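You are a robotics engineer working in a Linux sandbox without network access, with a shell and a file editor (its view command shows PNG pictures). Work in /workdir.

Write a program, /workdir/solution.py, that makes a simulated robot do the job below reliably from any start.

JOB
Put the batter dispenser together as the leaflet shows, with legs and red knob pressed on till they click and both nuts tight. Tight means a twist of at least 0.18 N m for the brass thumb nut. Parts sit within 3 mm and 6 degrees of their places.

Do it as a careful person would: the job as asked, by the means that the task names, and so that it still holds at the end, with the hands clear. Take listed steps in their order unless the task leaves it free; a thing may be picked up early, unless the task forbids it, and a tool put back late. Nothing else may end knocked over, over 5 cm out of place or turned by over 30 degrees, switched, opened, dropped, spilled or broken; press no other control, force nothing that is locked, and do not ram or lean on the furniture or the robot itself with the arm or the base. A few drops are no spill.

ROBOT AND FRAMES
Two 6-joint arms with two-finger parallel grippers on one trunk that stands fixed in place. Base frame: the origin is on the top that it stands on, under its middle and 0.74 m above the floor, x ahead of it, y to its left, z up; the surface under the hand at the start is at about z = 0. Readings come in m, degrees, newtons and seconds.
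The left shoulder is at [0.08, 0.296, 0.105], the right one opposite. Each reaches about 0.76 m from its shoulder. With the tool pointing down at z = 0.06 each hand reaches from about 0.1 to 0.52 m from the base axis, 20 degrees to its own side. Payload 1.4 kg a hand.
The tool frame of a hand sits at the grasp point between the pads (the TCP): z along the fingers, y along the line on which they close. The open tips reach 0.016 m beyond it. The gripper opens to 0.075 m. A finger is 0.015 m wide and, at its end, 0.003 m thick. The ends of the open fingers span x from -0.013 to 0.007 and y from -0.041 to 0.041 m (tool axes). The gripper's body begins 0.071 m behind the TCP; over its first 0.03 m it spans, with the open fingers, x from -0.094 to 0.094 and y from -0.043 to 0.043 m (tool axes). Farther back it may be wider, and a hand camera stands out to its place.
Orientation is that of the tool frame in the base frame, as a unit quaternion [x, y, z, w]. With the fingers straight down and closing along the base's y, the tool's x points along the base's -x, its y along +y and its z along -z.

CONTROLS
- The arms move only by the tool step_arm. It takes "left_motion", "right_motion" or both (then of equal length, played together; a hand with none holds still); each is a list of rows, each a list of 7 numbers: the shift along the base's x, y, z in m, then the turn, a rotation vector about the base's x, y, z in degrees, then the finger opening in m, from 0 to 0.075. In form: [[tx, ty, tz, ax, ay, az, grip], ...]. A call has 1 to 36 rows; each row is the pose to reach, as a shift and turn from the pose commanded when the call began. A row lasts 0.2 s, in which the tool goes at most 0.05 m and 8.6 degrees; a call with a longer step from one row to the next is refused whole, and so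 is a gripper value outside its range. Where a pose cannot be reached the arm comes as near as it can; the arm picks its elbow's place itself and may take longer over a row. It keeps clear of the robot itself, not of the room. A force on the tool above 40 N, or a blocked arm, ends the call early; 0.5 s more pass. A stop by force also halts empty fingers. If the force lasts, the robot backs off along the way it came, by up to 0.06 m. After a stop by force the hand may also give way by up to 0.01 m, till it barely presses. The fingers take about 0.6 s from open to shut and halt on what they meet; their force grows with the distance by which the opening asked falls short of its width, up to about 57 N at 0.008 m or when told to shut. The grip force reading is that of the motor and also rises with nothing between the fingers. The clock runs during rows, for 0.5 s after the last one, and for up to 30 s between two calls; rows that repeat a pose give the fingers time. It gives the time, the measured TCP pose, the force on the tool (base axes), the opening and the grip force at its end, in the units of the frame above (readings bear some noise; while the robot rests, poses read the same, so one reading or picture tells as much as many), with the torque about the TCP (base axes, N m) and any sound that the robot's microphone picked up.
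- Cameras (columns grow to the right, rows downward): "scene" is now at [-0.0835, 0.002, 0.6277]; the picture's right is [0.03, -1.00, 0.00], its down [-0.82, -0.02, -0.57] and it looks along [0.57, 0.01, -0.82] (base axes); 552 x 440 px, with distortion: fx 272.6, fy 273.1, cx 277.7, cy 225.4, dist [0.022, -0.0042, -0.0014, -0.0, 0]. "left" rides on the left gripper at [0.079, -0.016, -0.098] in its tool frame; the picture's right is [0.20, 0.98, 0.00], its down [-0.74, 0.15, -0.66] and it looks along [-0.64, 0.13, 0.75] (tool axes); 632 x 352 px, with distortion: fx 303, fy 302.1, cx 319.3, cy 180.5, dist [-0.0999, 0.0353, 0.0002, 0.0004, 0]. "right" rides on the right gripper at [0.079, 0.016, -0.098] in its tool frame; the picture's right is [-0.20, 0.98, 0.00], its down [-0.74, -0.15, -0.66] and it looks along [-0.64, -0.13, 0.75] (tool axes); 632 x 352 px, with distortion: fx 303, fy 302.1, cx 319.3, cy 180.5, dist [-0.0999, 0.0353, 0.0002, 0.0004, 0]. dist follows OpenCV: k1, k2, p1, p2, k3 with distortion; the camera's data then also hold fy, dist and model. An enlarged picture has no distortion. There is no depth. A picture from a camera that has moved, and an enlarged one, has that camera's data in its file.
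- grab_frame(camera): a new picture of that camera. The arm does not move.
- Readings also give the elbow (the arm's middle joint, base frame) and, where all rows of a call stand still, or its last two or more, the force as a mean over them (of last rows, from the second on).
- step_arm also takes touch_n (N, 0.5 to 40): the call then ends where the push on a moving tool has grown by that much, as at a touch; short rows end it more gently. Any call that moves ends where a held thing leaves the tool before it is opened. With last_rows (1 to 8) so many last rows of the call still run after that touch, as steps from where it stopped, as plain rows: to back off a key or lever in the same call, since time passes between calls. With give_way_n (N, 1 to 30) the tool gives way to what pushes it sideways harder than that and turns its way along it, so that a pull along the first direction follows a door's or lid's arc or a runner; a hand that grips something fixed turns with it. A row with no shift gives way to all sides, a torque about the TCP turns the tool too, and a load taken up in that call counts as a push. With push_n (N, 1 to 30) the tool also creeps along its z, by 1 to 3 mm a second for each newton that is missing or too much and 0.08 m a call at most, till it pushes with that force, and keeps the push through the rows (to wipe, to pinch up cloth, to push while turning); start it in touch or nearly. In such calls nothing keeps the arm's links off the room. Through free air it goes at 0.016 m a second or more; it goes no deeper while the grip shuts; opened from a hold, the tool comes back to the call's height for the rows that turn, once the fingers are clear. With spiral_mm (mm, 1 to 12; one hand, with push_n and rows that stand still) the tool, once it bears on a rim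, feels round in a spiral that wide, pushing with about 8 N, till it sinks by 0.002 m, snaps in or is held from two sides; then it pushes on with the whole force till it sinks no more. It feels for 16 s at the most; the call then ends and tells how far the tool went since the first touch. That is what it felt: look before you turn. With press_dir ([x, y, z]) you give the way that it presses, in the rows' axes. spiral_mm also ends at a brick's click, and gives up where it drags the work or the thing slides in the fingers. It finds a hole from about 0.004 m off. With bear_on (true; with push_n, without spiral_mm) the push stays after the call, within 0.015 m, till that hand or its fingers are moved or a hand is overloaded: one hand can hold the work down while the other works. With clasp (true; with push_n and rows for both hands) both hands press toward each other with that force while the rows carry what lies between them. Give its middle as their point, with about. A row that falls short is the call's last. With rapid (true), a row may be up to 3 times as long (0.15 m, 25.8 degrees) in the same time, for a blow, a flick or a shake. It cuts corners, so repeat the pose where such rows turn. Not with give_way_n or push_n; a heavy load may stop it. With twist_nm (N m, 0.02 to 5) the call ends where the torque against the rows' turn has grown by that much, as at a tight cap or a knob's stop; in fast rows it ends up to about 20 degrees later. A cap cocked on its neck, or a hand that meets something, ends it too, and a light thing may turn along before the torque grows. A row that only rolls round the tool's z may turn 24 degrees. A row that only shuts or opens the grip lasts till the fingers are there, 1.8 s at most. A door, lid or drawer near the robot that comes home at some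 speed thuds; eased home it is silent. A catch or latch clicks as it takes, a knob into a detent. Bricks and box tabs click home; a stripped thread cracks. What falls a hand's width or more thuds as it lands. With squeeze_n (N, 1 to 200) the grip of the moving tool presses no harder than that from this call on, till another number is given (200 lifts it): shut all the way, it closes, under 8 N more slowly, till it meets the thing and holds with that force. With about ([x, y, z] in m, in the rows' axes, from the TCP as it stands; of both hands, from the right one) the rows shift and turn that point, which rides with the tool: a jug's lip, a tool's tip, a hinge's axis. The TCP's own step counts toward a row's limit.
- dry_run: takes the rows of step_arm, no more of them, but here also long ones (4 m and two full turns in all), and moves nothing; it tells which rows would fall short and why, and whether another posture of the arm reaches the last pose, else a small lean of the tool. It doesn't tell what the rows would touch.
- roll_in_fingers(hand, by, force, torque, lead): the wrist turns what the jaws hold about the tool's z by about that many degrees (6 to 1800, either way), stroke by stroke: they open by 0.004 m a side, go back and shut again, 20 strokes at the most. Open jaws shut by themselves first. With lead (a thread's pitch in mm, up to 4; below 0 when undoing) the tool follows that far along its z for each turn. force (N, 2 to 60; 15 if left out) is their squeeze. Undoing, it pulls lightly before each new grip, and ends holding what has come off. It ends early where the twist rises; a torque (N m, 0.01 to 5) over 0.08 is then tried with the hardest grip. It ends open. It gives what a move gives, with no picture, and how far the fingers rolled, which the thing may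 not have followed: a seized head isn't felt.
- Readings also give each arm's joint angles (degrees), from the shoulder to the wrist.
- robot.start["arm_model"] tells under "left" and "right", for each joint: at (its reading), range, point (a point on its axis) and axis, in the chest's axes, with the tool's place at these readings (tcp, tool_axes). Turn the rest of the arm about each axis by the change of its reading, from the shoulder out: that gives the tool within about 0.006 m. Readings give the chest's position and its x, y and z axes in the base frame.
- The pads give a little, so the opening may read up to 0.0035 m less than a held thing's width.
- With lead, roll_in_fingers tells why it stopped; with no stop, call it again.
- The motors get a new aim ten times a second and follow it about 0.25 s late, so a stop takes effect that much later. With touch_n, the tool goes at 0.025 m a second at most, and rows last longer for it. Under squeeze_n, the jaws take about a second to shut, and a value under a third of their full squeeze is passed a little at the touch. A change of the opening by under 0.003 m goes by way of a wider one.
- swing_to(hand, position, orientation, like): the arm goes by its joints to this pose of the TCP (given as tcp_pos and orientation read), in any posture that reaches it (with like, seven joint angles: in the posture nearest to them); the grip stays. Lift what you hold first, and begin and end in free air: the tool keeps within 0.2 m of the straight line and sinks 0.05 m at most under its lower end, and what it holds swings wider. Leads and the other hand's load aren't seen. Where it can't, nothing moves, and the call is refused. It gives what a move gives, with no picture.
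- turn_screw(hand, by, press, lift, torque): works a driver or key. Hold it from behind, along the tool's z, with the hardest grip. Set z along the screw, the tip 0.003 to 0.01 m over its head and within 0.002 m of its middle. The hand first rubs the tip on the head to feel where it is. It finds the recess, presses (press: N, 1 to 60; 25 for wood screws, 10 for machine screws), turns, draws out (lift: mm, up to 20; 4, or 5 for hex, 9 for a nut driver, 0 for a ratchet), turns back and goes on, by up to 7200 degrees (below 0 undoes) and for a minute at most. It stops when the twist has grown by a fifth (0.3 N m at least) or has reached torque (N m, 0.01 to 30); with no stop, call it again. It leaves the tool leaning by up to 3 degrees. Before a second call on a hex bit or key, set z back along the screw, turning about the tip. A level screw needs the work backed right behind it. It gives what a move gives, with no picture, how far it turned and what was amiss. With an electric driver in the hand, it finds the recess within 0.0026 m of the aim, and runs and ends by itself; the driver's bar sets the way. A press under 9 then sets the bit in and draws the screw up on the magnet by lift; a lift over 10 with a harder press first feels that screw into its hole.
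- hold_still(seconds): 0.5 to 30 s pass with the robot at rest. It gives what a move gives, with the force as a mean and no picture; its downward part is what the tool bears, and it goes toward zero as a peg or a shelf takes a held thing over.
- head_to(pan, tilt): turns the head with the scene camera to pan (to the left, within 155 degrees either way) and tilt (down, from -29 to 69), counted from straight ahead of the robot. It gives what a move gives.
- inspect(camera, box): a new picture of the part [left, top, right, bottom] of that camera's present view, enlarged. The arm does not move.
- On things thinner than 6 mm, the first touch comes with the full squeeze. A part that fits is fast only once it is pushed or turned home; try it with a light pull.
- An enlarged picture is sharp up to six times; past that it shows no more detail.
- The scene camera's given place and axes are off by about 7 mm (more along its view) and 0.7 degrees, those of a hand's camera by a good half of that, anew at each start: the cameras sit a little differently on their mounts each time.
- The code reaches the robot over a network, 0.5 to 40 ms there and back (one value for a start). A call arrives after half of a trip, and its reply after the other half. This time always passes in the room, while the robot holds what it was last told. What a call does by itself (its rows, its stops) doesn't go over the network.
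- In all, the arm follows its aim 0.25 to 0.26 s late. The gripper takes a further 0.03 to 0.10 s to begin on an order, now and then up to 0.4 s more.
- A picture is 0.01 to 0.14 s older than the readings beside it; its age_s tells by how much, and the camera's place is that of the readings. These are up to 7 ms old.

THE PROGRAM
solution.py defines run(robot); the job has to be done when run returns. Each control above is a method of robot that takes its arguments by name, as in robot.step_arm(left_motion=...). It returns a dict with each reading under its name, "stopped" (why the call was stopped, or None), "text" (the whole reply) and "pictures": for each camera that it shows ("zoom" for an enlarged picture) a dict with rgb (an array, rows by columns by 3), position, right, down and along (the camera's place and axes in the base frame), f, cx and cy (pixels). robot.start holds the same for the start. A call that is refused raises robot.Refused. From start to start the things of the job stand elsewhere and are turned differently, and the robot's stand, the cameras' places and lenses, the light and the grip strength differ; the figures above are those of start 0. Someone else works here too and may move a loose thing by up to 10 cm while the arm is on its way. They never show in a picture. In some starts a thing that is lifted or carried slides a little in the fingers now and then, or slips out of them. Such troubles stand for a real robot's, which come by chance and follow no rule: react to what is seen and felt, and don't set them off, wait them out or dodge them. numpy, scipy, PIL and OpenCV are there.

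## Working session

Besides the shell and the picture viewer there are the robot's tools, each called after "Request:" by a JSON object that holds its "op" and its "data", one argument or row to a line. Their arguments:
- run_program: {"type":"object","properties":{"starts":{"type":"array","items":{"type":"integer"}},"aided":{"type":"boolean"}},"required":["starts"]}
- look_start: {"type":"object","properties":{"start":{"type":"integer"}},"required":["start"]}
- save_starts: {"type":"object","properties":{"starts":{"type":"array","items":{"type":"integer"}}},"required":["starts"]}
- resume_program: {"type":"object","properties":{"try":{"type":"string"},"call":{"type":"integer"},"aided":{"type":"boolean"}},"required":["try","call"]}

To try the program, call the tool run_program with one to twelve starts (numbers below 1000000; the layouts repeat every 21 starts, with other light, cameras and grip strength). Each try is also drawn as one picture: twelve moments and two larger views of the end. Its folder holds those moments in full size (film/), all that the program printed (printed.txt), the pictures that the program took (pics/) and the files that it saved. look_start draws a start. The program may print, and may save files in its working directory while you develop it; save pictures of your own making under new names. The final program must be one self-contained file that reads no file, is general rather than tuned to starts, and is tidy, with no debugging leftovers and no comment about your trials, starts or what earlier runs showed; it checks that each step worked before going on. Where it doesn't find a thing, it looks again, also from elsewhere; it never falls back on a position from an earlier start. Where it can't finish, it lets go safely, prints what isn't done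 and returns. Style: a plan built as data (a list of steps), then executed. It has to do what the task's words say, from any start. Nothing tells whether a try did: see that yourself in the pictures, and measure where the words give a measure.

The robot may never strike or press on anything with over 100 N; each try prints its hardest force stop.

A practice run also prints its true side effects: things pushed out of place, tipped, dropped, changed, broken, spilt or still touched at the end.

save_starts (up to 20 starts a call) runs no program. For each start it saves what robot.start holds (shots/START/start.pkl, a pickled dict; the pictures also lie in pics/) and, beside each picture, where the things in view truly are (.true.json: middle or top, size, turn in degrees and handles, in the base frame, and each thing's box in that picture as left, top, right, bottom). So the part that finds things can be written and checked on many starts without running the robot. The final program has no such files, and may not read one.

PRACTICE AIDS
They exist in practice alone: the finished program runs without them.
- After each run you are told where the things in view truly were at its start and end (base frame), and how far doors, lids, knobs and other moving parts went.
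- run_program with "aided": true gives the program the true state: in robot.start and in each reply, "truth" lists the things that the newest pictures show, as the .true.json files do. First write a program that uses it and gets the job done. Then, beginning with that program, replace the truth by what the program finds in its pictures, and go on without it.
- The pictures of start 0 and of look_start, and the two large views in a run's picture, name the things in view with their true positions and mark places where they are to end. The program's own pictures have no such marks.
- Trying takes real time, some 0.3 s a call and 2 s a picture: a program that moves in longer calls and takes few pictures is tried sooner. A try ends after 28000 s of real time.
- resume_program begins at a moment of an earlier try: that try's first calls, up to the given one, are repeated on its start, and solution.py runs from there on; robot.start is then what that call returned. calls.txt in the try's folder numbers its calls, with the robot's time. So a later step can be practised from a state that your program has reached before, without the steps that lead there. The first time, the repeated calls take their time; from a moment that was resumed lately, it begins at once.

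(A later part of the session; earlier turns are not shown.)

```bash
cd /workdir; cat src/10_geometry.py src/30_vision.py
```

```text
"""Puts the batter dispenser together as its leaflet shows.

Parts are found with the scene camera and measured by fitting the edges of their shapes to the
pictures. Each arm learns its own pose error from views of the dispenser's base. Every move is
checked against a model of the table, and every step is checked by sight before the next begins.
Lengths are in metres and angles in degrees; only the shapes are written in millimetres.
"""
import copy
from collections import Counter, namedtuple
from contextlib import contextmanager, suppress
from functools import lru_cache
from itertools import product

import cv2
import numpy as np
from scipy.linalg import block_diag
from scipy.sparse.csgraph import dijkstra
from scipy.spatial import ConvexHull
from scipy.spatial.transform import Rotation

MM = 1e-3
UP = np.array([0.0, 0.0, 1.0])
norm = np.linalg.norm


class Setback(Exception):
    """A step did not work out; it may be tried again."""


# ---------------------------------------------------------------- geometry

def rx(a):
    c, s = np.cos(np.radians(a)), np.sin(np.radians(a))
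    return np.array([[1, 0, 0], [0, c, -s], [0, s, c]])


def ry(a):
    c, s = np.cos(np.radians(a)), np.sin(np.radians(a))
    return np.array([[c, 0, s], [0, 1, 0], [-s, 0, c]])


def rz(a):
    c, s = np.cos(np.radians(a)), np.sin(np.radians(a))
    return np.array([[c, -s, 0], [s, c, 0], [0, 0, 1]])


def pose(p=(0, 0, 0), R=np.eye(3)):
    T = np.eye(4)
    T[:3, :3], T[:3, 3] = R, p
    return T


def inv(T):
    return pose(-T[:3, :3].T @ T[:3, 3], T[:3, :3].T)


def apply(T, points):
    return np.asarray(points) @ T[:3, :3].T + T[:3, 3]


def unit(v):
    v = np.asarray(v, float)
    return v / (norm(v, axis=-1, keepdims=True) + 1e-12)


def wrap(a):
    return (a + 180) % 360 - 180


def heading(v):
    return np.degrees(np.arctan2(v[1], v[0]))


def lean(T):
    return np.degrees(np.arccos(np.clip(T[2, 2], -1, 1)))


def raised(T, height):
    return pose(UP * height) @ T


def twist(x):
    """Pose from a shift and a rotation vector in radians."""
    return pose(x[:3], Rotation.from_rotvec(x[3:]).as_matrix())


def untwist(T):
    return np.r_[T[:3, 3], Rotation.from_matrix(T[:3, :3]).as_rotvec()]


def between(A, B):
    """Shift and turn, along the base's axes, that lead from pose A to pose B."""
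    turn = Rotation.from_matrix(B[:3, :3] @ A[:3, :3].T).as_rotvec(degrees=True)
    return np.r_[B[:3, 3] - A[:3, 3], turn]


def shifted(A, d):
    return pose(A[:3, 3] + d[:3], Rotation.from_rotvec(d[3:], degrees=True).as_matrix() @ A[:3, :3])


def line(A, B, step=0.02, turn=6.0):
    d = between(A, B)
    n = int(max(norm(d[:3]) / step, norm(d[3:]) / turn)) + 1
    return [shifted(A, d * k / n) for k in range(1, n + 1)]


def align(a, b):
    """Smallest rotation that takes direction a to direction b."""
    axis = np.cross(unit(a), unit(b))
    return Rotation.from_rotvec(unit(axis) * np.arctan2(norm(axis), unit(a) @ unit(b))).as_matrix()


def adjoint(T):
    """Carries a small twist from frame T into the frame that T is given in."""
    R = T[:3, :3]
    return np.block([[R, np.cross(T[:3, 3], R.T).T], [np.zeros((3, 3)), R]])


def doubt(mm, degrees, pivot=(0, 0, 0)):
    """Covariance of a pose that may be off by a shift and by a turn about a pivot."""
    A = adjoint(pose(pivot))
    return A @ np.diag(np.r_[np.ones(3) * mm * MM, np.radians(np.ones(3) * degrees)] ** 2) @ A.T


# ---------------------------------------------------------------- kinematics
# Joints: swivel, shoulder, elbow, wrist pitch, wrist yaw, roll; side is 1 for left, -1 for right.

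JOINT_LOW = np.array([-135, -70, 25, -88, -88, -118])
JOINT_HIGH = np.array([135, 110, 172, 88, 88, 118])
WRIST_TO_TCP = np.array([0.044, 0, 0.1663])


def shoulder(side):
    return np.array([0.06, 0.3 * side, 0.105])


def chain(side, q):
    """Frames of the upper arm, forearm, wrist and tool."""
    upper = pose(shoulder(side), rz(q[0])) @ pose([0.02, 0, 0], ry(q[1]))
    fore = upper @ pose([0, 0, 0.264], ry(q[2]))
    wrist = fore @ pose([-0.06, 0, 0.245], ry(q[3]))
    R = rx(q[4]) @ rz(q[5])
    return upper, fore, wrist, wrist @ pose(R @ WRIST_TO_TCP + [0, 0, 0.074], R)


def joints(side, T):
    """Joint angles for a tool pose; NaN where it is out of reach."""
    w = T[:3, 3] - T[:3, :3] @ WRIST_TO_TCP - shoulder(side)
    swivel = heading(w)
    M = rz(-swivel) @ T[:3, :3]
    pitch = np.arctan2(M[0, 2], M[2, 2]) % (2 * np.pi)
    r, z = np.hypot(w[0], w[1]) - 0.02 - 0.074 * np.sin(pitch), w[2] - 0.074 * np.cos(pitch)
    fore = np.hypot(0.06, 0.245)
    c = (r * r + z * z - 0.264 ** 2 - fore ** 2) / (2 * 0.264 * fore)
    if abs(c) > 1:
        return np.full(6, np.nan)
    bend = np.arccos(c)
    a = np.arctan2(r, z) - np.arctan2(fore * np.sin(bend), 0.264 + fore * c)
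    b = bend + np.arctan2(0.06, 0.245)
    rest = [a, b, pitch - a - b, -np.arcsin(np.clip(M[1, 2], -1, 1)), np.arctan2(M[1, 0], M[1, 1])]
    return np.r_[swivel, np.degrees(rest)]


def slack(q):
    """Degrees left to the nearest joint limit; a wrist near the swivel axis counts as one."""
    if np.isnan(q[0]):
        return -99.0
    a, b, c = np.radians(np.cumsum(q[1:4]))
    out = 0.02 + 0.264 * np.sin(a) + 0.245 * np.sin(b) - 0.06 * np.cos(b) + 0.074 * np.sin(c)
    return min((q - JOINT_LOW).min(), (JOINT_HIGH - q).min(), (out - 0.04) * 250)


def tool_pose(point, azimuth, tilt, pad=(0, 0, 0)):
    """Tool tilted from straight down toward an azimuth, jaws level, with its spot `pad` at `point`."""
    return pose(point, rz(azimuth) @ ry(180 - tilt)) @ pose(-np.asarray(pad, float))


# ---------------------------------------------------------------- fitting shapes to pictures

FAINT_EDGE = 0.012
Sight = namedtuple("Sight", "T score info")


def camera_pose(picture):
    u, _, vt = np.linalg.svd(np.array([picture["right"], picture["down"], picture["along"]]).T)
    return pose(picture["position"], u @ vt)


class View:
    """A picture without distortion, taken from camera pose T."""

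    def __init__(self, picture, T):
        self.rgb, self.T, self.f = picture["rgb"], T, picture["f"]
        self.centre = np.array([picture["cx"], picture["cy"]])
        self.size = np.array(self.rgb.shape[1::-1])
        light = np.log(cv2.GaussianBlur(self.rgb.astype(np.float32), (0, 0), 0.9) + 25)
        r, g, b = cv2.split(cv2.GaussianBlur(light, (0, 0), 0.8))
        planes = np.dstack([light @ np.float32([0.3, 0.5, 0.2]), 1.5 * (r - b), 1.5 * (r + b - 2 * g)])
        self.gx, self.gy = cv2.Sobel(planes, -1, 1, 0, scale=1 / 8), cv2.Sobel(planes, -1, 0, 1, scale=1 / 8)
        self.field = None

    def pixel(self, P):
        """Pixel of points given in the camera's frame."""
        return P[..., :2] / P[..., 2:] * self.f + self.centre

    def outline(self, solids, T, blockers=(), gap=5):
        """Edge points, in their own frame, that solids at pose T show in this view."""
        eye = apply(inv(T), self.T[:3, 3])
        step = max(gap * min(norm(eye - s.centre) for s in solids) / self.f, 0.4 * MM)
        e = joined([s.edges(eye, step) for s in solids if s.weight])
        P = apply(inv(self.T) @ T, e.point)
        uv = self.pixel(P)
        seen = (e.weight > 0) & (P[:, 2] > 0.02) & (uv > 3).all(1) & (uv < self.size - 4).all(1)
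        lifted = e.point + 0.2 * MM * e.outward
        for s in solids:
            seen[seen] = ~s.hides(lifted[seen], eye)
        lifted = apply(T, lifted)
        for s in blockers:
            seen[seen] = ~s.hides(lifted[seen], self.T[:3, 3])
        return Edges(*(a[seen] for a in e))

    def project(self, e, T):
        """Pixels of edge points, their outward normals, and how a twist of T moves them along those."""
        C = inv(self.T) @ T
        P = apply(C, e.point)
        uv = self.pixel(P)
        t = unit(self.pixel(apply(C, e.point + 1e-4 * e.along)) - uv)
        n = np.c_[t[:, 1], -t[:, 0]]
        n[((self.pixel(apply(C, e.point + 1e-4 * e.outward)) - uv) * n).sum(1) < 0] *= -1
        g = np.c_[n, -(n * P[:, :2]).sum(1) / P[:, 2]] * self.f / P[:, 2:] @ C[:3, :3]
        return uv, n, np.c_[g, np.cross(e.point, g)]

    def match(self, uv, n, dark, reach):
        """Offset along each normal to the likeliest edge, and how clear and sharp that edge is (0 to 1)."""
        k = np.arange(-reach - 3, reach + 3.01, 0.5)
        at = (uv[:, None] + k[:, None] * n[:, None]).astype(np.float32)
        gx, gy = (cv2.remap(g, at[..., 0], at[..., 1], cv2.INTER_LINEAR) for g in (self.gx, self.gy))
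        across, along = gx * n[:, None, :1] + gy * n[:, None, 1:], gy * n[:, None, :1] - gx * n[:, None, 1:]
        a, b = (across ** 2).sum(2), (along ** 2).sum(2)
        clear = np.clip((a - 3 * b) / (a + b + FAINT_EDGE ** 2), 0, 1)
        clear[dark[:, None] * across[..., 0] < 0] *= 0.1
        m = np.sqrt(a)
        beside = np.minimum(np.roll(m, 5, 1), np.roll(m, -5, 1))
        clear *= np.clip(1.8 * (1 - beside / (m + 1e-9)), 0, 1)
        peak = (m >= np.roll(m, 1, 1)) & (m > np.roll(m, -1, 1)) & (abs(k) <= reach + 0.5)
        merit = peak * clear * m ** 0.35 * np.exp(-0.5 * (k / reach) ** 2)
        i, j = np.arange(len(uv)), merit.argmax(1)
        left, middle, right = m[i, j - 1], m[i, j], m[i, j + 1]
        fine = np.clip(0.25 * (left - right) / (left - 2 * middle + right - 1e-9), -0.25, 0.25)
        return k[j] + fine, clear[i, j] * (merit.max(1) > 0)

    def slide(self, e, T, reach, count):
        """The best places for an outline that slides over the picture, as (merit, pose)."""
        if self.field is None:
            xx, yy, xy = (self.gx ** 2).sum(2), (self.gy ** 2).sum(2), (self.gx * self.gy).sum(2)
            total = xx + yy + (1.5 * FAINT_EDGE) ** 2
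            field = np.dstack([(xx - yy) / total, 2 * xy / total, self.gx[..., 0] / total ** 0.5,
                               self.gy[..., 0] / total ** 0.5])
            self.field = cv2.GaussianBlur(field, (0, 0), 1.5)[::2, ::2]
        uv, n, _ = self.project(e, T)
        c = apply(inv(self.T) @ T, e.point.mean(0))
        r = int(reach * self.f / c[2] / 2) + 1
        field = cv2.copyMakeBorder(self.field, r, r + 1, r, r + 1, cv2.BORDER_CONSTANT)
        wanted = np.c_[n[:, 0] ** 2 - n[:, 1] ** 2, 2 * n[:, 0] * n[:, 1], n * e.dark[:, None]]
        weight = e.weight / ((n @ n.T) ** 8 @ e.weight + 0.05 * e.weight.sum()) ** 0.7
        wanted *= (weight / (1 + 0.5 * e.dark) / weight.sum())[:, None]
        merit = np.zeros((2 * r + 1, 2 * r + 1), np.float32)
        for (u, v), w in zip(np.round(uv / 2).astype(int), wanted.astype(np.float32)):
            merit += field[v:v + 2 * r + 1, u:u + 2 * r + 1] @ w
        peaks = np.argwhere(merit >= cv2.dilate(merit, np.ones((7, 7), np.uint8)))
        for v, u in sorted(peaks, key=lambda p: -merit[p[0], p[1]])[:count]:
            to = c + np.array([u - r, v - r, 0]) * 2 * c[2] / self.f
            yield merit[v, u], self.T @ pose(R=align(c, to)) @ inv(self.T) @ T

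    def refine(self, solids, T, guess, cover, blockers=(), reaches=(6, 4, 3, 2, 2), gap=5):
        """Pulls the pose T onto the picture's edges, held by the prior (guess, cover).
        All edges may lie a little too far out or in; that bias is fitted along with the pose."""
        prior = np.linalg.inv(cover)
        for reach in reaches:
            e = self.outline(solids, T, blockers, gap)
            if len(e.point) < 12:
                return Sight(guess, 0.0, np.zeros((6, 6)))
            uv, n, J = self.project(e, T)
            d, clear = self.match(uv, n, e.dark, reach)
            slop = max(1.0, 0.2 * MM * self.f / norm(apply(T, e.point.mean(0)) - self.T[:3, 3]))
            left, off = d, untwist(inv(guess) @ T)
            for scale in (reach, reach / 2, reach / 4, reach / 4):
                w = clear * e.weight / (1 + (left / scale) ** 2) ** 2 / (4 * max(scale, 0.7) ** 2)
                share = w / (w.sum() + (0.4 * slop) ** -2)
                weighted = (J - share @ J) * w[:, None]
                info = weighted.T @ J
                x = np.linalg.solve(info + prior, weighted.T @ d - prior @ off)
                left = d - J @ x - share @ (d - J @ x)
            T = T @ twist(x)
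        return Sight(T, np.average(clear * np.exp(-0.5 * ((d - J @ x) / slop) ** 2), weights=e.weight), info)

    def shrunk(self, factor):
        rgb = cv2.resize(self.rgb, None, fx=1 / factor, fy=1 / factor, interpolation=cv2.INTER_AREA)
        cx, cy = (self.centre + 0.5) / factor - 0.5
        return View({"rgb": rgb, "f": self.f / factor, "cx": cx, "cy": cy}, self.T)

    def places(self, solids, guesses, reach, blockers, count):
        """The likeliest poses up to `reach` beside the guessed ones, each with its guess."""
        found = []
        for T in guesses:
            e = self.outline(solids, T, blockers, gap=3)
            if len(e.point) >= 12:
                found += [(merit, start, T) for merit, start in self.slide(e, T, reach, count)]
        return [place[1:] for place in sorted(found, key=lambda p: -p[0])[:count]]

    def locate(self, solids, guesses, cover, reach, blockers=(), tries=3):
        """Finds solids up to `reach` beside one of the guessed poses: first in a coarse picture,
        then in this one, where the best fit is shaken out of any false hold along its long edges."""
        def best(view, starts, *settings):
            fits = [(view.refine(solids, T, guess, cover, blockers, *settings), guess) for T, guess in starts]
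            return sorted(fits, key=lambda f: -merit_of(*f, cover))

        uv = self.project(self.outline(solids, guesses[0], blockers), guesses[0])[0]
        if len(uv) < 12:
            return Sight(guesses[0], 0.0, np.zeros((6, 6)))
        coarse = self.shrunk(np.clip(round(norm(uv - uv.mean(0), axis=1).max() / 70), 1, 3))
        rough = best(coarse, coarse.places(solids, guesses, reach, blockers, tries), (5, 3, 2), 3)
        sight, guess = best(self, [(s.T, T) for s, T in rough[:2]] + [(guesses[0], guesses[0])])[0]
        shaken = best(self, [(T, guess) for T, _ in self.places(solids, [sight.T], min(reach, 0.007), blockers, 3)])
        return max([sight] + [s for s, _ in shaken], key=lambda s: merit_of(s, guess, cover))

    def depths(self, T, step):
        """Pose T, and the same a step nearer to the camera and a step farther from it."""
        return [pose(k * step * unit(T[:3, 3] - self.T[:3, 3])) @ T for k in (0, -1, 1)]

    def floor(self, T, height=0.0):
        """Pose T stood upright and slid along the line of sight to the given height."""
        eye, ray = self.T[:3, 3], T[:3, 3] - self.T[:3, 3]
        return pose(eye + ray * (height - eye[2]) / ray[2], rz(heading(T[:3, 0])))


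def merit_of(sight, guess, cover):
    """A sight's score, less a share of its squared distance from the guess in standard deviations."""
    off = untwist(inv(guess) @ sight.T)
    return sight.score - 0.008 * off @ np.linalg.solve(cover, off)


def turned(T, angles):
    return [T @ pose(R=rz(a)) for a in angles]


def carried(cover, T):
    """A covariance given in frame T, as seen from the frame that T is given in."""
    return adjoint(T) @ cover @ adjoint(T).T


def blurred(info, cover):
    """Information that is left once noise of the given covariance is added."""
    return info @ np.linalg.inv(np.eye(6) + cover @ info)


def fuse(guess, cover, sights):
    """The pose that agrees best with a prior and with several sights."""
    terms = [Sight(guess, 1.0, np.linalg.inv(cover))] + list(sights)
    T = guess
    for _ in range(4):
        pull = sum(s.info @ untwist(inv(s.T) @ T) for s in terms)
        T = T @ twist(-np.linalg.solve(sum(s.info for s in terms), pull))
    return T
```

```bash
cd /workdir; cat src/40_robot.py src/50_table.py
```

```text
# ---------------------------------------------------------------- the robot

OPEN = 0.075
ROW_SHIFT, ROW_TURN, ROWS_PER_CALL = 0.04, 8.0, 36
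JOINT_WEIGHT = np.array([1, 1, 0.8, 0.5, 0.4, 0.25])


class Camera:
    """Takes enlarged pictures round a point."""

    def __init__(self, rig, name):
        self.rig, self.name = rig, name
        self.lens = rig.state["pictures"][name]
        self.size = np.array(self.lens["rgb"].shape[1::-1])

    def spot(self, point):
        """Pixel of a point in the full picture, and its depth."""
        c = apply(inv(self.pose()), point)
        depth = max(c[2], 0.01)
        ray = c[:2] / depth
        squared = min(ray @ ray, 1.5)
        k1, k2 = self.lens.get("dist", (0, 0))[:2]
        centre = np.array([self.lens["cx"], self.lens["cy"]])
        return centre + ray * (1 + k1 * squared + k2 * squared ** 2) * self.lens["f"], depth

    def look(self, point, width):
        """A view that is at least `width` wide and high at the point."""
        uv, depth = self.spot(point)
        half = self.size / 2 * np.clip(width * self.lens["f"] / depth / self.size.min(), 1 / 6, 1)
        uv = np.clip(uv, half, self.size - half)
        frame = [int(round(v)) for v in np.r_[uv - half, uv + half]]
        picture = self.rig.call("inspect", camera=self.name, box=frame)["pictures"]["zoom"]
        self.note(camera_pose(picture))
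        return View(picture, self.pose())

    def whole(self):
        return Camera.look(self, apply(self.pose(), UP), 9)


class Head(Camera):
    """The scene camera; `error` leads from its given pose to its true one."""

    def __init__(self, rig):
        super().__init__(rig, "scene")
        self.given, self.error, self.pan = camera_pose(self.lens), pose(), None

    def pose(self):
        return self.given @ self.error

    def note(self, given):
        self.given = given

    def turn(self, pan):
        """Turns the head and returns its whole view."""
        if pan != self.pan:
            self.rig.call("head_to", pan=float(pan), tilt=56.0)
            self.pan = pan
        return self.whole()

    def look(self, point, width):
        uv, depth = self.spot(point)
        if min(*uv, *(self.size - uv)) < min(0.4 * width * self.lens["f"] / depth, 60):
            self.turn(35 * np.sign(point[1]) * (abs(point[1]) > 0.25))
        return super().look(point, width)


class Arm(Camera):
    """An arm with its hand camera. Its true pose is that of the read joint angles plus constant
    offsets, shifted as a whole; `error` holds these nine numbers, `local` what they miss just here."""

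    def __init__(self, rig, name, side):
        super().__init__(rig, name)
        self.side, self.error, self.local = side, np.zeros(9), pose()
        self.read = self.aim = self.reading()
        self.given_mount = self.mount = inv(self.read) @ camera_pose(self.lens)
        self.opening, self.held, self.grip = OPEN, None, None
        self.records, self.barred = [], []

    def value(self, name):
        return self.rig.state[f"{self.name}_{name}"]

    def reading(self):
        return pose(self.value("tcp_pos"), Rotation.from_quat(self.value("orientation")).as_matrix())

    def note(self, given):
        self.read = given @ inv(self.given_mount)

    def q(self):
        return joints(self.side, self.read)

    def frames(self, q, error=None):
        error = self.error if error is None else error
        shift = self.local @ pose(error[6:])
        return [shift @ T for T in chain(self.side, q + error[:6])]

    def tool(self):
        return self.frames(self.q())[3]

    def aimed(self):
        return self.frames(joints(self.side, self.aim))[3]

    def pose(self):
        return self.tool() @ self.mount

    def solve(self, T):
        """Joint readings that bring the tool truly to pose T."""
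        return joints(self.side, inv(self.local @ pose(self.error[6:])) @ T) - self.error[:6]

    def balls(self, q, opening):
        """Balls that fill the arm's links, and balls that fill the hand."""
        *links, tool = self.frames(q)
        finger = FINGER_BALLS + [0, opening / 2, 0, 0]
        hand = np.vstack([finger, finger * [1, -1, 1, 1], HAND_BALLS, CAMERA_BALLS * [1, self.side, 1, 1]])
        placed = [np.c_[apply(T, b[:, :3]), b[:, 3]] for T, b in zip(links + [tool], LINK_BALLS + (hand,))]
        return np.vstack(placed[:3]), placed[3]

    def blockers(self, camera):
        """What of this arm may hide things from a camera."""
        links, hand = self.balls(self.q(), self.opening)
        body = hand[2 * len(FINGER_BALLS):]
        rough = [Balls(links[:len(LINK_BALLS[0])])] if camera is self else [Balls(links), Balls(body)]
        return rough + moved(fingers(self.value("gripper_width")) + [PALM], self.tool())

    def learn(self, sight, T):
        """Refits the error to all sights so far; this one is of something known to stand at T."""
        self.records.append((self.q(), inv(self.pose()) @ sight.T, T, sight.info))
        spread = np.r_[2, 2, 2, 4, 4, 4, 0.015, 0.015, 0.015]

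        def misfit(error):
            return np.array([untwist(inv(T) @ self.frames(q, error)[3] @ self.mount @ seen)
                             for q, seen, T, _ in self.records])

        weights = np.array([blurred(info, doubt(0.5, 0.15)) for *_, info in self.records])
        for _ in range(3):
            off = misfit(self.error)
            J = np.dstack([(misfit(self.error + d) - off) * 1e3 for d in np.diag(spread * 1e-3)])
            w = weights / (1 + np.einsum("ni,nij,nj->n", off, weights, off) / 30)[:, None, None] ** 0.5
            normal = np.einsum("nia,nij,njb->ab", J, w, J) + np.eye(9)
            pull = np.einsum("nia,nij,nj->a", J, w, off) + self.error / spread
            self.error = self.error - np.linalg.solve(normal, pull) * spread

    def send(self, poses, openings=None, **options):
        """Plays poses, given as the arm reads them, as rows; tells whether a twist has ended them."""
        openings = [self.opening] * len(poses) if openings is None else openings
        for first in range(0, len(poses), ROWS_PER_CALL):
            part = list(zip(poses, openings))[first:first + ROWS_PER_CALL]
            rows = [[*map(float, between(self.aim, T)), float(opening)] for T, opening in part]
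            reply = self.rig.call("step_arm", **{self.name + "_motion": rows}, **options)
            self.read, (self.aim, self.opening) = self.reading(), part[-1]
            why = reply["stopped"] or next((key for key in reply if key.startswith(self.name + " hand")), None)
            if why:
                self.aim = self.read
                if "torque grew" in why:
                    return True
                self.barred.append(joints(self.side, poses[-1]))
                raise Setback(why)
        return False

    def trust(self, q):
        """1 for joint readings far from those on the way to which the arm was once stopped, 0 at those."""
        return np.nanmin([1] + [norm((q - bad) * JOINT_WEIGHT) / 25 for bad in self.barred])

    def follow(self, qs, speed=1.0, **options):
        """Goes through joint readings that lie close together, easing in and out."""
        qs = np.array([joints(self.side, self.aim), *qs])
        if np.isnan(qs).any():
            raise Setback(f"the {self.name} arm can't reach there")
        poses = [chain(self.side, q)[3] for q in qs]
        steps = np.array([between(A, B) for A, B in zip(poses, poses[1:])])
        lengths = np.max([norm(steps[:, :3], axis=1) / ROW_SHIFT, norm(steps[:, 3:], axis=1) / ROW_TURN,
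                          abs(np.diff(qs, axis=0)).max(1) / 12], axis=0)
        way = np.r_[0, np.cumsum(lengths + 1e-9)]
        count = int(way[-1] / speed) + 3
        pace = np.minimum(np.minimum(np.arange(1, count + 1), np.arange(count, 0, -1)) / 2.5, 1)
        marks = np.cumsum(pace) / pace.sum() * way[-1]
        rows = np.array([np.interp(marks, way, column) for column in qs.T]).T
        return self.send([chain(self.side, q)[3] for q in rows], **options)

    def glide(self, T, speed=0.4, **options):
        """Moves the tool along a straight line to its true pose T."""
        return self.follow([self.solve(P) for P in line(self.aimed(), T, 0.01, 3)], speed, **options)

    def shift(self, T, speed=0.25, **options):
        """Like glide, but keeps the offset by which the soft arm now stands beside its aim."""
        return self.glide(shifted(self.aimed(), between(self.tool(), T)), speed, **options)

    def settle(self, T, within=1.2 * MM):
        """Corrects the aim until the tool has come to rest at T, but doesn't force it there."""
        start = self.aim
        for _ in range(5):
            off = between(self.tool(), T)
            if norm(off[:3]) < within and norm(off[3:]) < 0.5:
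                break
            if norm(between(start, shifted(self.aim, off))[:3]) > 0.012 or norm(off[3:]) > 6:
                self.barred.append(self.q())
                raise Setback(f"something is in the {self.name} hand's way")
            self.send([shifted(self.aim, 0.9 * off)] * 3)

    def jaws(self, opening, **options):
        self.send([self.aim] * 2, [opening] * 2, **options)


class Rig:
    """The robot and its latest readings."""

    def __init__(self, robot):
        self.robot, self.state, self.heard = robot, dict(robot.start), ""
        self.head = Head(self)
        self.arms = [Arm(self, "left", 1), Arm(self, "right", -1)]

    def call(self, control, **arguments):
        try:
            reply = getattr(self.robot, control)(**arguments)
        except self.robot.Refused as refusal:
            raise Setback(str(refusal))
        self.state.update(reply)
        self.heard += str(reply.get("heard", ""))
        return reply

    def clicked(self):
        return "snap" in self.heard or "click" in self.heard

    def other(self, arm):
        return self.arms[arm is self.arms[0]]


# ---------------------------------------------------------------- the table and the ways over it

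PARKED = np.array([15, -48, 108, 15, 0, 0])
# The robot keeps its hands well away from its own body: a gap to that counts as less room than it is.
SHYNESS = np.array([(-50, 5, 38, 52), (-50, 3, 15, 60)]) * MM
RIDES_ON = {"leg": "block", "plunger": "block", "funnel": "rest"}


class Thing:
    """Something at pose T; it is not `sure` while it has been missed there and not yet found again."""

    def __init__(self, kind, T, fitted=False):
        self.kind, self.T, self.fitted, self.sure, self.tight = kind, T, fitted, True, False

    def solids(self):
        return moved(SHAPES[self.kind], self.T)


@lru_cache(None)
def skin(kind):
    """Points about a centimetre apart on the surface of a part."""
    points = np.vstack([s.edges(np.array([1, 0, 0.5]), 0.01)[0] for s in SHAPES[kind]])
    return points[np.unique(np.round(points / 0.01), axis=0, return_index=True)[1]]


def gaps(balls, solids, far=0.06):
    """Distance, up to `far`, from each ball to the nearest of the solids."""
    flat = balls.reshape(-1, 4)
    gap = np.full(len(flat), far)
    for s in solids:
        near = ((flat[:, :3] - s.centre) ** 2).sum(1) < (s.radius + flat[:, 3] + gap.clip(0)) ** 2
        if near.any():
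            gap[near] = np.minimum(gap[near], s.distance(flat[near, :3]) - flat[near, 3])
    return gap.reshape(balls.shape[:-1])


def above_table(balls):
    return balls[..., 2] - balls[..., 3]


class Table:
    """What is known to be on the table, and moves that keep clear of it."""

    def __init__(self, rig):
        self.rig, self.things = rig, []
        self.random = np.random.default_rng(0)

    def all(self, kind, fitted=None):
        return [t for t in self.things if t.kind == kind and fitted in (None, t.fitted)]

    def solids(self, without=()):
        for arm in self.rig.arms:
            if arm.held:
                arm.held.T = arm.tool() @ arm.grip
        return [s for t in self.things if t not in without for s in t.solids()]

    def blockers(self, camera, without=()):
        without = [*without, *(t for t in self.things if not t.sure)]
        return self.solids(without) + FEET + [s for arm in self.rig.arms for s in arm.blockers(camera)]

    def group(self, thing):
        """A thing that stands on the table, followed by those that it carries."""
        held = [arm.held for arm in self.rig.arms]

        def carrier(t):
            under = self.all("base" if t.fitted else RIDES_ON.get(t.kind))
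            rides = under and t not in held and lean(t.T) < 20 \
                and (t.fitted or abs(apply(inv(under[0].T), t.T[:3, 3])[1]) < 0.01 and t.T[2, 3] < 0.02)
            return under[0] if rides else t

        foot = carrier(thing)
        return [foot] + [t for t in self.things if carrier(t) is foot and t is not foot]

    def miss(self, thing):
        for t in self.group(thing):
            t.sure = False
        return Setback(f"the {thing.kind} is not where it was")

    def clearance(self, arm, qs, opening, without=(), close=(), other=None):
        """Room that an arm and its load have at each of the joint readings, and the room between
        its fingers and the table or the `close` solids, which they are meant to come near."""
        links, hand = map(np.array, zip(*(arm.balls(q, opening) for q in qs)))
        count, size = 2 * len(FINGER_BALLS) if close else 0, hand.shape[1]
        if arm.held and arm.held not in without:
            load = np.array([apply(arm.frames(q)[3] @ arm.grip, skin(arm.held.kind)) for q in qs])
            hand = np.concatenate([hand, np.dstack([load, np.full(load.shape[:2], 2 * MM)])], axis=1)
        partner = self.rig.other(arm)
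        things = self.solids([*without, arm.held, partner.held if other is not None else None]) + [MAST, WALL]
        things += [Balls(b) for b in partner.balls(partner.q() if other is None else other, partner.opening)]
        upper = links[:, None, :len(LINK_BALLS[0])]
        own = norm(hand[:, :, None, :3] - upper[..., :3], axis=3) - hand[:, :, None, 3] - upper[..., 3]
        body = np.concatenate([links[:, 2:], hand[:, count:]], axis=1)
        shy = np.interp(gaps(hand[:, :size], FEET + [MAST]).min(1), *SHYNESS)
        room = np.min([gaps(hand[:, :count + 1], things).min(1), gaps(body, things + list(close)).min(1),
                       above_table(body).min(1), 2 * gaps(hand, FEET).min(1), shy, 2 * own.min((1, 2))], axis=0)
        tips = hand[:, :count + 1]
        return room, np.minimum(gaps(tips, close), above_table(tips)).min(1)

    def escape(self, arm, q):
        """Joint readings along the best short way from q into the open, on which nothing comes closer."""
        T, shares = arm.frames(q)[3], np.linspace(0, 1, 17)
        ways = [[arm.solve(P @ pose(-0.16 * k * UP * back)) for k in shares for P in [raised(T, 0.16 * k * up)]]
                for up, back in ((1, 0), (0.7, 0.5), (0, 1))]
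        ways += [q + np.outer(45 * shares, [0, *way, 0, 0]) for way in ((-1, 0, 0), (-1, 0.5, 0), (0, -1, 0))]
        best = (-1, [q])
        for qs in map(np.array, ways):
            qs = qs[np.minimum.accumulate([*map(slack, qs)]) >= min(3, slack(q) - 1)]
            room = self.clearance(arm, qs, arm.opening)[0]
            value = np.where(np.minimum.accumulate(room) > min(room[0] - 2 * MM, 0.02), room.clip(None, 0.052), -1)
            value -= 0.0003 * np.arange(len(qs))
            if value.max() > best[0]:
                best = (value.max(), qs[:value.argmax() + 1])
        return best[1]

    def route(self, arm, goal):
        """Joint readings along a clear way to the goal, which keeps its distance between its ends."""
        first, last = self.escape(arm, arm.q()), self.escape(arm, goal)[::-1]
        ends = np.array([first[-1], last[0]])
        tips = np.array([chain(arm.side, q)[3][:3, 3] for q in ends])
        given = self.clearance(arm, ends, arm.opening)[0] - 3 * MM
        least = min(3, slack(ends[0]) - 1, slack(ends[1]) - 1)

        def free(qs, margin):
            away = norm(np.array([chain(arm.side, q)[3][:3, 3] for q in qs])[:, None] - tips, axis=2)
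            need = np.minimum(margin, (given + 4 * margin * away).min(1))
            return (self.clearance(arm, qs, arm.opening)[0] >= need) & (np.array([*map(slack, qs)]) >= least)

        def leg(a, b):
            return np.linspace(a, b, int(norm((b - a) * JOINT_WEIGHT) / 2.5) + 3)[1:]

        lifts = [end + k * np.array([0, *way, 0, 0]) for end in ends for k in (10, 25)
                 for way in ((-1, 0, 0), (0, -1, 0), (-1, 0.5, 0), (-1, 1, -1))]
        for margin, count in ((0.045, 20), (0.03, 40), (0.015, 60)):
            mix = self.random.uniform(-0.3, 1.3, (count, 1)).clip(0, 1)
            scatter = self.random.normal([0, -18, -5, -10, 0, 0], [12, 15, 15, 18, 15, 15], (count, 6))
            nodes = np.vstack([lifts, ends[0] + mix * (ends[1] - ends[0]) + scatter])
            nodes = np.vstack([ends, nodes[free(nodes, margin)]])
            cost, checked = norm((nodes[:, None] - nodes) * JOINT_WEIGHT, axis=2) + 5, set()
            for _ in range(4 * count):
                before, way = dijkstra(cost, indices=0, return_predecessors=True)[1], [1]
                while way[0] > 0:
                    way.insert(0, before[way[0]])
                if way[0] < 0:
                    break
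                for i, j in zip(way, way[1:]):
                    if (i, j) not in checked and not free(leg(nodes[i], nodes[j]), margin).all():
                        cost[i, j] = cost[j, i] = np.inf
                        break
                    checked.add((i, j))
                else:
                    return np.vstack([first, *(leg(nodes[i], nodes[j]) for i, j in zip(way, way[1:])), last])
        raise Setback(f"no clear way for the {arm.name} arm")

    def go(self, arm, goal):
        if slack(goal) < 0:
            raise Setback(f"out of the {arm.name} arm's reach")
        if abs(goal - arm.q()).max() > 2.5:
            arm.aim = arm.read
            arm.follow(self.route(arm, goal), 0.7 if arm.held else 1.0)
            arm.local, arm.aim = pose(), arm.read

    def reach(self, arm, T):
        """Takes the tool to a pose elsewhere, where the arm's present local correction doesn't apply."""
        self.go(arm, arm.solve(arm.local @ T))

    def park(self, arm):
        self.go(arm, parked(arm))


def parked(arm):
    return PARKED * [arm.side, 1, 1, 1, 1, 1.0]
```

```bash
cd /workdir; cat src/60_grasps.py src/70_survey.py src/78_measure.py
```

```text
# ---------------------------------------------------------------- choosing grasps

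Handling = namedtuple("Handling", "grasps turns width opening lift")
Site = namedtuple("Site", "T lift")
Hold = namedtuple("Hold", "merit arm grasp turns")
ROUND = range(0, 360, 10)
TILTS = (-24, -12, 0, 12, 20, 28, 34, 40, 45, 49, 54, 60, 68)
BACK_OFF = pose([0, 0, -0.045])


def side_grasps(height, pad, offsets=(0,), tilts=TILTS):
    """Tool poses, in a part's frame, that take it from both sides."""
    return [tool_pose(np.array([x, 0, height]) * MM, 0, tilt, np.array(pad) * MM) for x in offsets for tilt in tilts]


def wall_grasps(radius, height, pad, angles):
    """Tool poses that pinch a round wall."""
    return [tool_pose(rz(a) @ [radius * MM, 0, height * MM], a + way, tilt, np.array(pad) * MM)
            for a in angles for way in (90, -90) for tilt in TILTS]


HANDLING = {
    "cup": Handling(side_grasps(24, (0, 0, 6)), ROUND, 0.054, OPEN, 0.015),
    "leg": Handling(side_grasps(62, (-3, 0, 2)), ROUND, 0.012, 0.024, 0.03),
    "ring": Handling(wall_grasps(57.5, 9.3, (2, 0, 10.5), (28, 45, 62, 118, 133, 148, 163, 178, 232, 247, 262,
                                                          277, 292, 307)), (0,), 0.009, 0.026, 0.02),
    "funnel": Handling(wall_grasps(51.4, 108, (0, 0, 5), (20, 35, 50, 62, 118, 130, 145, 160, 180, 200, 215, 230,
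                                                         242, 298, 310, 325, 340)), (0,), 0.002, 0.022, 0.09),
    "plunger": Handling(side_grasps(127, (-1, 0, 4)), ROUND, 0.010, 0.024, 0.035),
    "bar": Handling(side_grasps(9, (2, 0, 10.5), (-55, -25, 0, 25)), (0, 180), 0.020, 0.040, 0.015),
    "nut": Handling(side_grasps(10.3, (1.5, 0, 10)), ROUND, 0.026, 0.044, 0.015),
    "knob": Handling(side_grasps(13, (0, 0, 8)), ROUND, 0.030, 0.048, 0.015),
}
# Grasps near the ends of the bar, for passing it from hand to hand.
GIVING = side_grasps(9, (2, 0, 10.5), (-55,), (20, 28, 34, 40, 45))
TAKING = side_grasps(6, (2, 0, 8), (-55, -25), (49, 54, 60, 68, 76))


def tilt_of(grasp):
    return np.degrees(np.arctan2(-grasp[2, 0], -grasp[2, 2]))


def rate(table, arm, thing, site, grasps, turns):
    """Merit of each grasp of a thing at a site, for each turn about its axis; below 0 it can't be done."""
    merit, cells, qs = np.full((len(grasps), len(turns)), -1.0), [], []
    for i, grasp in enumerate(grasps):
        for j, turn in enumerate(turns):
            at = site.T @ pose(R=rz(turn)) @ grasp
            if slack(arm.solve(at)) > 3:
                way = [arm.solve(P) for P in (at, at @ BACK_OFF, raised(at, site.lift))]
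                if min(map(slack, way)) > 3:
                    cells.append((i, j))
                    qs += way
    if cells:
        close = [t for t in table.things if t is not thing and (t.fitted or t.kind in ("block", "rest"))]
        solids = [s for t in close for s in t.solids()] + moved(SHAPES[thing.kind], site.T)
        room, fine = table.clearance(arm, qs, HANDLING[thing.kind].opening, close + [thing], solids,
                                     parked(table.rig.other(arm)))
        room, fine, spare = (np.reshape(v, (-1, 3)).min(1) for v in (room, fine, [*map(slack, qs)]))
        worst = np.min([(room - 3 * MM) / (12 * MM), (fine - 0.3 * MM) / MM, (spare - 3) / 8], axis=0)
        tilt = np.array([tilt_of(grasps[i]) for i, _ in cells])
        bonus = spare.clip(0, 40) / 400 + 3 * room.clip(0, 0.04) + (70 - abs(tilt - 10)) / 200
        trust = np.reshape([*map(arm.trust, qs)], (-1, 3)).min(1)
        merit[tuple(np.transpose(cells))] = np.where(worst > 0, worst.clip(0, 1) * (0.7 + bonus) * trust, -1)
    return merit


def best_hold(table, thing, sites, arms, grasps=None):
    """The arm and grasp that serve best at all the sites, with the turn to take at each."""
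    grasps, turns = grasps or HANDLING[thing.kind].grasps, HANDLING[thing.kind].turns
    best = Hold(0, None, None, None)
    for arm in arms:
        left, merits = np.arange(len(grasps)), []
        for site in sites:
            merits.append(np.full((len(grasps), len(turns)), -1.0))
            merits[-1][left] = rate(table, arm, thing, site, [grasps[i] for i in left], turns)
            left = left[merits[-1][left].max(1) > 0]
        each = np.max(merits, axis=2)
        total = 0.8 * each.min(0) + 0.2 * each.mean(0)
        i = total.argmax()
        if each[:, i].min() > 0 and total[i] > best.merit:
            best = Hold(total[i], arm, grasps[i], [turns[m[i].argmax()] for m in merits])
    return best


# ---------------------------------------------------------------- finding things

# Colours as bounds on brightness, red over green and green over blue (logarithms, less the table's).
COLOURS = {
    "red": ((-9, 0.4, -9), (9, 9, 9)),
    "brass": ((-9, -0.05, 0.3), (9, 0.35, 9)),
    "teal": ((-9, -9, -9), (9, -0.4, 9)),
    "grey": ((-0.65, -0.3, -0.5), (9, -0.075, -0.1)),
    "dark": ((-9, -0.3, -9), (-0.6, 0.2, 0.25)),
}
# How a thing shows from above: a band of colour round a short line, at some height (millimetres).
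Mark = namedtuple("Mark", "colour height line inner outer turns width")
MARKS = {
    "base": Mark("grey", 10, 0, 0, 85, ROUND, 250),
    "block": Mark("red", 27, 0, 0, 9, ROUND, 360),
    "rest": Mark("teal", 25, 0, 0, 40, (0,), 260),
    "ring": Mark("dark", 8, 0, 52, 63, ROUND, 200),
    "cup": Mark("grey", 20, 0, 0, 28, (0,), 100),
    "bar": Mark("dark", 7, 62, 0, 10, (-7, 0, 7), 190),
    "nut": Mark("brass", 9, 0, 0, 12, (0,), 70),
    "knob": Mark("red", 14, 0, 0, 14, (0,), 70),
}
CELL = 2.5 * MM
GRID = np.stack(np.meshgrid(np.arange(-0.04, 0.72, CELL), np.arange(-0.8, 0.8, CELL), indexing="ij"), axis=2)
LEGS_IN_BLOCK = [pose([x * MM, 0, 10 * MM]) for x in BLOCK_HOLES[:3]]
PLUNGER_IN_BLOCK = pose([BLOCK_HOLES[3] * MM, 0, 4 * MM])
COUNT = {"leg": 3, "nut": 2}
ON_TABLE = doubt((15, 15, 5), (0.5, 0.5, 8))
SEARCH_POINTS = [(0.15, 0.55), (0.35, 0.6), (0.55, 0.35), (0.3, 0.3), (0.55, 0.08), (0.3, 0.05), (0.15, 0.12)]
SEEN, FOUND = 0.36, 0.42


def from_above(view, height):
    """The view's colours on the level grid at a height; NaN where the view doesn't reach."""
    c = apply(inv(view.T), np.dstack([GRID, np.full(GRID.shape[:2], height)]))
    uv = np.where(c[..., 2:] > 0.02, view.pixel(c), -9).astype(np.float32)
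    r, g, b = cv2.split(np.log(view.rgb.astype(np.float32) + 8))
    return cv2.remap(np.dstack([(r + g + b) / 3, r - g, g - b]), uv[..., 0], uv[..., 1], cv2.INTER_LINEAR,
                     borderValue=(np.nan,) * 3)


def bare_table(view, blockers):
    """The table's colour, from the free spots nearest to its middle; None if the view shows too few."""
    points = np.pad(GRID[::8, ::8].reshape(-1, 2), ((0, 0), (0, 1)), constant_values=MM)
    colours, away = from_above(view, 0)[::8, ::8].reshape(-1, 3), points - [0.32, 0, 0]
    free = ~np.isnan(colours[:, 0]) & (abs(away) < [0.3, 0.65, 1]).all(1)
    for s in blockers:
        free[free] = ~s.hides(points[free], view.T[:3, 3])
    nearest = np.argsort(norm(away[free], axis=1))[:free.sum() // 2]
    return np.median(colours[free][nearest], axis=0) if len(nearest) > 15 else None


def likeness(view, mark, bare):
    """How much each cell of the grid looks like the middle of a mark, and at which turn."""
    colours = from_above(view, mark.height * MM) - bare
    low, high = COLOURS[mark.colour]
    mask = ((colours > low) & (colours < high)).all(2).astype(np.float32)
    ticks = np.arange(-50, 51) * CELL / MM
    turns, maps = range(0, 180, 10) if mark.line else (0,), []
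    for turn in turns:
        x, y = np.moveaxis(np.stack(np.meshgrid(ticks, ticks, indexing="ij"), axis=2) @ rz(turn)[:2, :2], 2, 0)
        d = np.hypot((abs(x) - mark.line).clip(0), y)
        out = np.maximum(d - mark.outer, mark.inner - d)
        band, flank = out <= 0, (out > 5 + mark.outer / 6) & (out < 18 + mark.outer / 6)
        maps.append(cv2.filter2D(mask, -1, band / band.sum() - flank / flank.sum()))
    return np.max(maps, axis=0), np.array(turns)[np.argmax(maps, axis=0)]


def hidden(point, eye, blockers):
    return any(s.hides(np.array([point]), eye)[0] for s in blockers)


def find_turned(view, solids, guesses, cover, reach, blockers):
    """Finds something that may be turned any way: first its place, then, from there, its turn again.
    Returns None if it is not there, or too much of it is hidden to tell."""
    sight = view.locate(solids, guesses, cover, reach, blockers, tries=5)
    if len(guesses) == len(ROUND) and 0.25 < sight.score < 0.58:
        again = view.locate(solids, turned(view.floor(sight.T), ROUND), cover, 0.004, blockers, tries=6)
        sight = max(sight, again, key=lambda s: s.score)
    shown, whole = (len(view.outline(solids, sight.T, b).point) for b in (blockers, ()))
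    return sight if sight.score > FOUND and shown > 0.45 * whole else None


class Survey:
    """Keeps the table's list of things up to date."""

    def __init__(self, table):
        self.table, self.head = table, table.rig.head

    def missing(self, kinds):
        return [kind for kind in kinds if sum(t.sure for t in self.table.all(kind)) < COUNT.get(kind, 1)]

    def glance(self):
        self.sweep(self.head, self.head.turn(0))

    def update(self, wanted):
        """Looks over the table, and with the hands' cameras too while some of the wanted things are missing."""
        table = self.table
        ready = [arm for arm in table.rig.arms if arm.records]
        for arm in ready:
            if self.missing(wanted):
                self.sweep(arm, arm.whole())
        if ready and not self.missing(wanted):
            return
        for arm in table.rig.arms:
            table.park(arm)
        for pan in (0, 35, -35):
            self.sweep(self.head, self.head.turn(pan))
            if not self.missing([*MARKS, *wanted]):
                return
        for arm in ready:
            for x, y in SEARCH_POINTS:
                point = np.array([x, y * arm.side, 0.02])
                found = (q for q in viewpoints(arm, point, (0, 30, -30, 60, -60), (0, 35, -35), (0.45, 0.36, 0.28))
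                         if has_view(table, arm, q, point))
                q = next(found, None) if self.missing(wanted) else None
                if q is not None:
                    table.go(arm, q)
                    self.sweep(arm, arm.whole())
            table.park(arm)

    def sweep(self, camera, view):
        """Notes which things have left their places in this view, and looks for those that are missing."""
        table = self.table
        bare = bare_table(view, table.blockers(camera))
        for kind, mark in MARKS.items():
            standing = [t for t in table.all(kind, False) if t.sure and all(t is not a.held for a in table.rig.arms)]
            if bare is None or not (standing and camera is self.head or self.missing([kind])):
                continue
            like, turns = likeness(view, mark, bare)
            for thing in standing if camera is self.head else ():
                self.confirm(view, thing, like)
            blockers = table.blockers(camera)
            peaks = np.argwhere((like >= cv2.dilate(like, np.ones((13, 13), np.uint8))) & (like > 0.22))
            spots = [(np.r_[GRID[i, j], mark.height * MM], turns[i, j])
                     for i, j in sorted(peaks, key=lambda p: -like[p[0], p[1]])[:40]]
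            for point, turn in [s for s in spots if not hidden(s[0], view.T[:3, 3], blockers)][:6]:
                if self.missing([kind]) and all(norm(t.T[:2, 3] - point[:2]) > 0.02 for t in table.all(kind) if t.sure):
                    self.examine(camera, kind, point, turn)

    def confirm(self, view, thing, like):
        """Notes that a loose thing has gone if its mark is plainly missing from its place."""
        table = self.table
        group = table.group(thing)
        if thing.T[2, 3] > 0.005 or thing.kind == "block" and not any(t.kind == "plunger" for t in group):
            return
        point = (thing.T @ PLUNGER_IN_BLOCK if thing.kind == "block" else thing.T)[:3, 3] + 0.02 * UP
        uv = view.pixel(apply(inv(view.T), point))
        blockers = table.blockers(self.head, group)
        sides = [point + MARKS[thing.kind].outer * MM * rz(a)[0] for a in (0, 90, 180, 270)]
        if (uv < 10).any() or (uv > view.size - 10).any() or any(hidden(p, view.T[:3, 3], blockers) for p in sides):
            return
        near = norm(GRID - point[:2], axis=2) < (0.06 if thing.kind == "rest" else 0.012)
        if near.any() and like[near].max() < 0.2:
            table.miss(thing)

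    def examine(self, camera, kind, point, turn):
        """Takes a close look at a spot and lists the thing if it is there."""
        table, mark = self.table, MARKS[kind]
        view = camera.look(point, mark.width * MM)
        gone = sorted((t for t in table.all(kind) if not t.sure), key=lambda t: norm(t.T[:3, 3] - point))
        group = table.group(gone[0]) if gone else [Thing(kind, pose(), kind == "base")]
        thing, origin = group[0], pose([-BLOCK_HOLES[3] * MM * (kind == "block"), 0, 0])
        solids = [s.moved(inv(thing.T)) for t in group if t.kind != "funnel" or t.fitted for s in t.solids()]
        laden = kind == "rest" and (len(group) > 1 or not table.all("funnel"))
        if kind == "block" and not gone:
            solids += moved(SHAPES["plunger"], PLUNGER_IN_BLOCK)
        elif laden:
            solids += SHAPES["funnel"][:1]
        guesses = turned(pose(point * [1, 1, 0], rz(turn)), mark.turns)
        reach = 0.012 + mark.outer * MM * (1 if kind == "rest" else 0.15)
        sight = find_turned(view, moved(solids, origin), guesses, ON_TABLE, reach, table.blockers(camera))
        if not sight:
            return
        move = view.floor(sight.T) @ origin @ inv(thing.T)
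        for t in group:
            t.T, t.sure = move @ t.T, True
        if not gone:
            table.things.append(thing)
        if kind == "base" and not gone:
            self.level_head(view, sight, thing.T)
        elif kind == "block" and not gone:
            table.things += [Thing("plunger", thing.T @ PLUNGER_IN_BLOCK)]
            table.things += [Thing("leg", thing.T @ T) for T in LEGS_IN_BLOCK]
            self.find_leaflet()
        elif laden:
            self.find_funnel(camera, thing)

    def level_head(self, view, sight, T):
        """Corrects the scene camera's pose so that the base stands level on the table."""
        cover = carried(doubt((5, 5, 7), 0.5), inv(sight.T) @ view.T)
        free = doubt((100, 100, 0.3), (0.05, 0.05, 10))
        gain = cover @ np.linalg.inv(cover + free + np.linalg.inv(sight.info) * 4)
        step = sight.T @ twist(gain @ untwist(inv(sight.T) @ T)) @ inv(sight.T)
        self.head.error = inv(self.head.given) @ step @ view.T
        self.table.all("base")[0].T = pose((step @ sight.T)[:3, 3] * [1, 1, 0], T[:3, :3])

    def find_funnel(self, camera, rest):
        """Finds which way the funnel is turned on its rest."""
        table = self.table
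        view = camera.look(rest.T[:3, 3] + 0.09 * UP, 0.3)
        cover = doubt(5, (1, 1, 8))
        blockers = table.blockers(camera, table.all("funnel"))
        sight = find_turned(view, SHAPES["funnel"], turned(rest.T, ROUND), cover, 0.006, blockers)
        if sight:
            table.things = [t for t in table.things if t.kind != "funnel"]
            table.things.append(Thing("funnel", pose(rest.T[:3, 3], rz(heading(sight.T[:3, 0])))))
        else:
            table.miss(rest)

    def find_leaflet(self):
        """The leaflet stands somewhere behind the block, facing the robot."""
        table = self.table
        behind = table.all("block")[0].T[:3, 3] + [0.18, 0.07, 0]
        view = self.head.look(behind + 0.1 * UP, 0.8)
        guesses = [pose(behind + [0, y, 0], rz(-90 + turn)) for y in (-0.1, 0, 0.1) for turn in (-5, 0, 5)]
        sight = view.locate(SHAPES["leaflet"], guesses, doubt((60, 60, 5), (0.5, 0.5, 5)), 0.07, tries=6)
        if sight.score > SEEN:
            table.things = [t for t in table.things if t.kind != "leaflet"] + [Thing("leaflet", view.floor(sight.T))]


# ---------------------------------------------------------------- measuring at close range

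FAINT = 0.3
Look = namedtuple("Look", "camera view blur")


def post_watcher(table, arm, point, poses):
    """Sends the other arm to where its camera sees a point from the side while this one works there."""
    watcher, others = table.rig.other(arm), [arm.solve(T) for T in poses]
    across = np.cross(unit(point - arm.pose()[:3, 3]), UP)

    def worth(q):
        ray = point - (watcher.frames(q)[3] @ watcher.mount)[:3, 3]
        return abs(unit(ray) @ unit(across)) - norm(ray) - abs(unit(ray)[2] + 0.5)

    found = sorted(viewpoints(watcher, point, range(-90, 91, 15), (0, 35, -35, 70, -70)), key=worth, reverse=True)
    for q in found[:60]:
        if has_view(table, watcher, q, point, others):
            table.go(watcher, q)
            return [watcher]
    return []


def anchored(table, cameras, anchors, point, width):
    """Views whose poses are corrected by where they show the anchors, with the doubt left in each."""
    solids, looks = [s for t in anchors for s in t.solids()], []
    play = 0.7 if anchors[0].fitted else 10
    for camera in cameras:
        view, fixed = camera.look(point, width), camera is table.rig.head
        cover = doubt(2, 0.25, view.T[:3, 3]) if fixed else doubt(3, 0.7, view.T[:3, 3])
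        cover = cover + doubt((play, play, 0.7), (0.3, 0.3, 1), anchors[0].T[:3, 3])
        sight = view.locate(solids, [pose()], cover, 0.014 + 2 * play * MM, table.blockers(camera, anchors))
        if sight.score > SEEN:
            view.T = inv(sight.T) @ view.T
            if not fixed:
                camera.local = inv(sight.T) @ camera.local
            blur = np.linalg.inv(np.linalg.inv(cover) + sight.info) + doubt(0.4 if fixed else 0.25, 0.15, point)
            looks.append(Look(camera, view, blur))
    if not looks:
        raise table.miss(anchors[0])
    return looks


def triangulate(table, thing, looks, cover, holder=None):
    """Finds a thing in several views. The holder's own view tells how it sits in the fingers, the
    others also where the hand is. Returns both corrections, and the best score among the views."""
    T, x, best = thing.T, np.zeros(12), 0
    stray = next((look.blur for look in looks if look.camera is holder), doubt(3, 0.7, T[:3, 3]))
    cover = block_diag(carried(stray, inv(T)) * bool(holder), cover)
    for camera, view, blur in looks:
        H = np.c_[np.eye(6) * (camera is not holder), np.eye(6)]
        guess = T @ twist(H @ x)
        spread = H @ cover @ H.T + (doubt(0.25, 0.2) if camera is holder else carried(blur, inv(T)))
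        guesses = turned(guess, (0, -3, 3) if thing.kind in ("ring", "funnel") else (0,))
        sight = view.locate(SHAPES[thing.kind], guesses, 2 * spread + doubt(0.5, 0.3), 0.015,
                            table.blockers(camera, [thing]))
        if merit_of(sight, guess, 2 * spread + doubt(0.5, 0.3)) > FAINT:
            gain = cover @ H.T @ blurred(sight.info, spread)
            x, cover = x + gain @ untwist(inv(guess) @ sight.T), cover - gain @ H @ cover
            best = max(best, sight.score)
    return twist(x[:6]), twist(x[6:]), best


def measure(table, arm, looks):
    """Finds where the held part is against the anchors."""
    part = arm.held
    part.T = T = arm.tool() @ arm.grip
    play = carried(doubt((2.5, 0.8, 2.5), (0.7, 3.5, 0.7)), inv(arm.grip)) + doubt(0, (0, 0, 1.5))
    stray, slid, score = triangulate(table, part, looks, play, arm)
    arm.local, arm.grip = T @ stray @ inv(T) @ arm.local, arm.grip @ slid
    part.T = arm.tool() @ arm.grip
    return score > 0


def find_standing(table, thing, looks):
    """Where a thing that stands free is against the anchors, or None if it is not seen."""
    _, off, score = triangulate(table, thing, looks, doubt(1.5, 1.5))
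    return thing.T @ off if score else None
```

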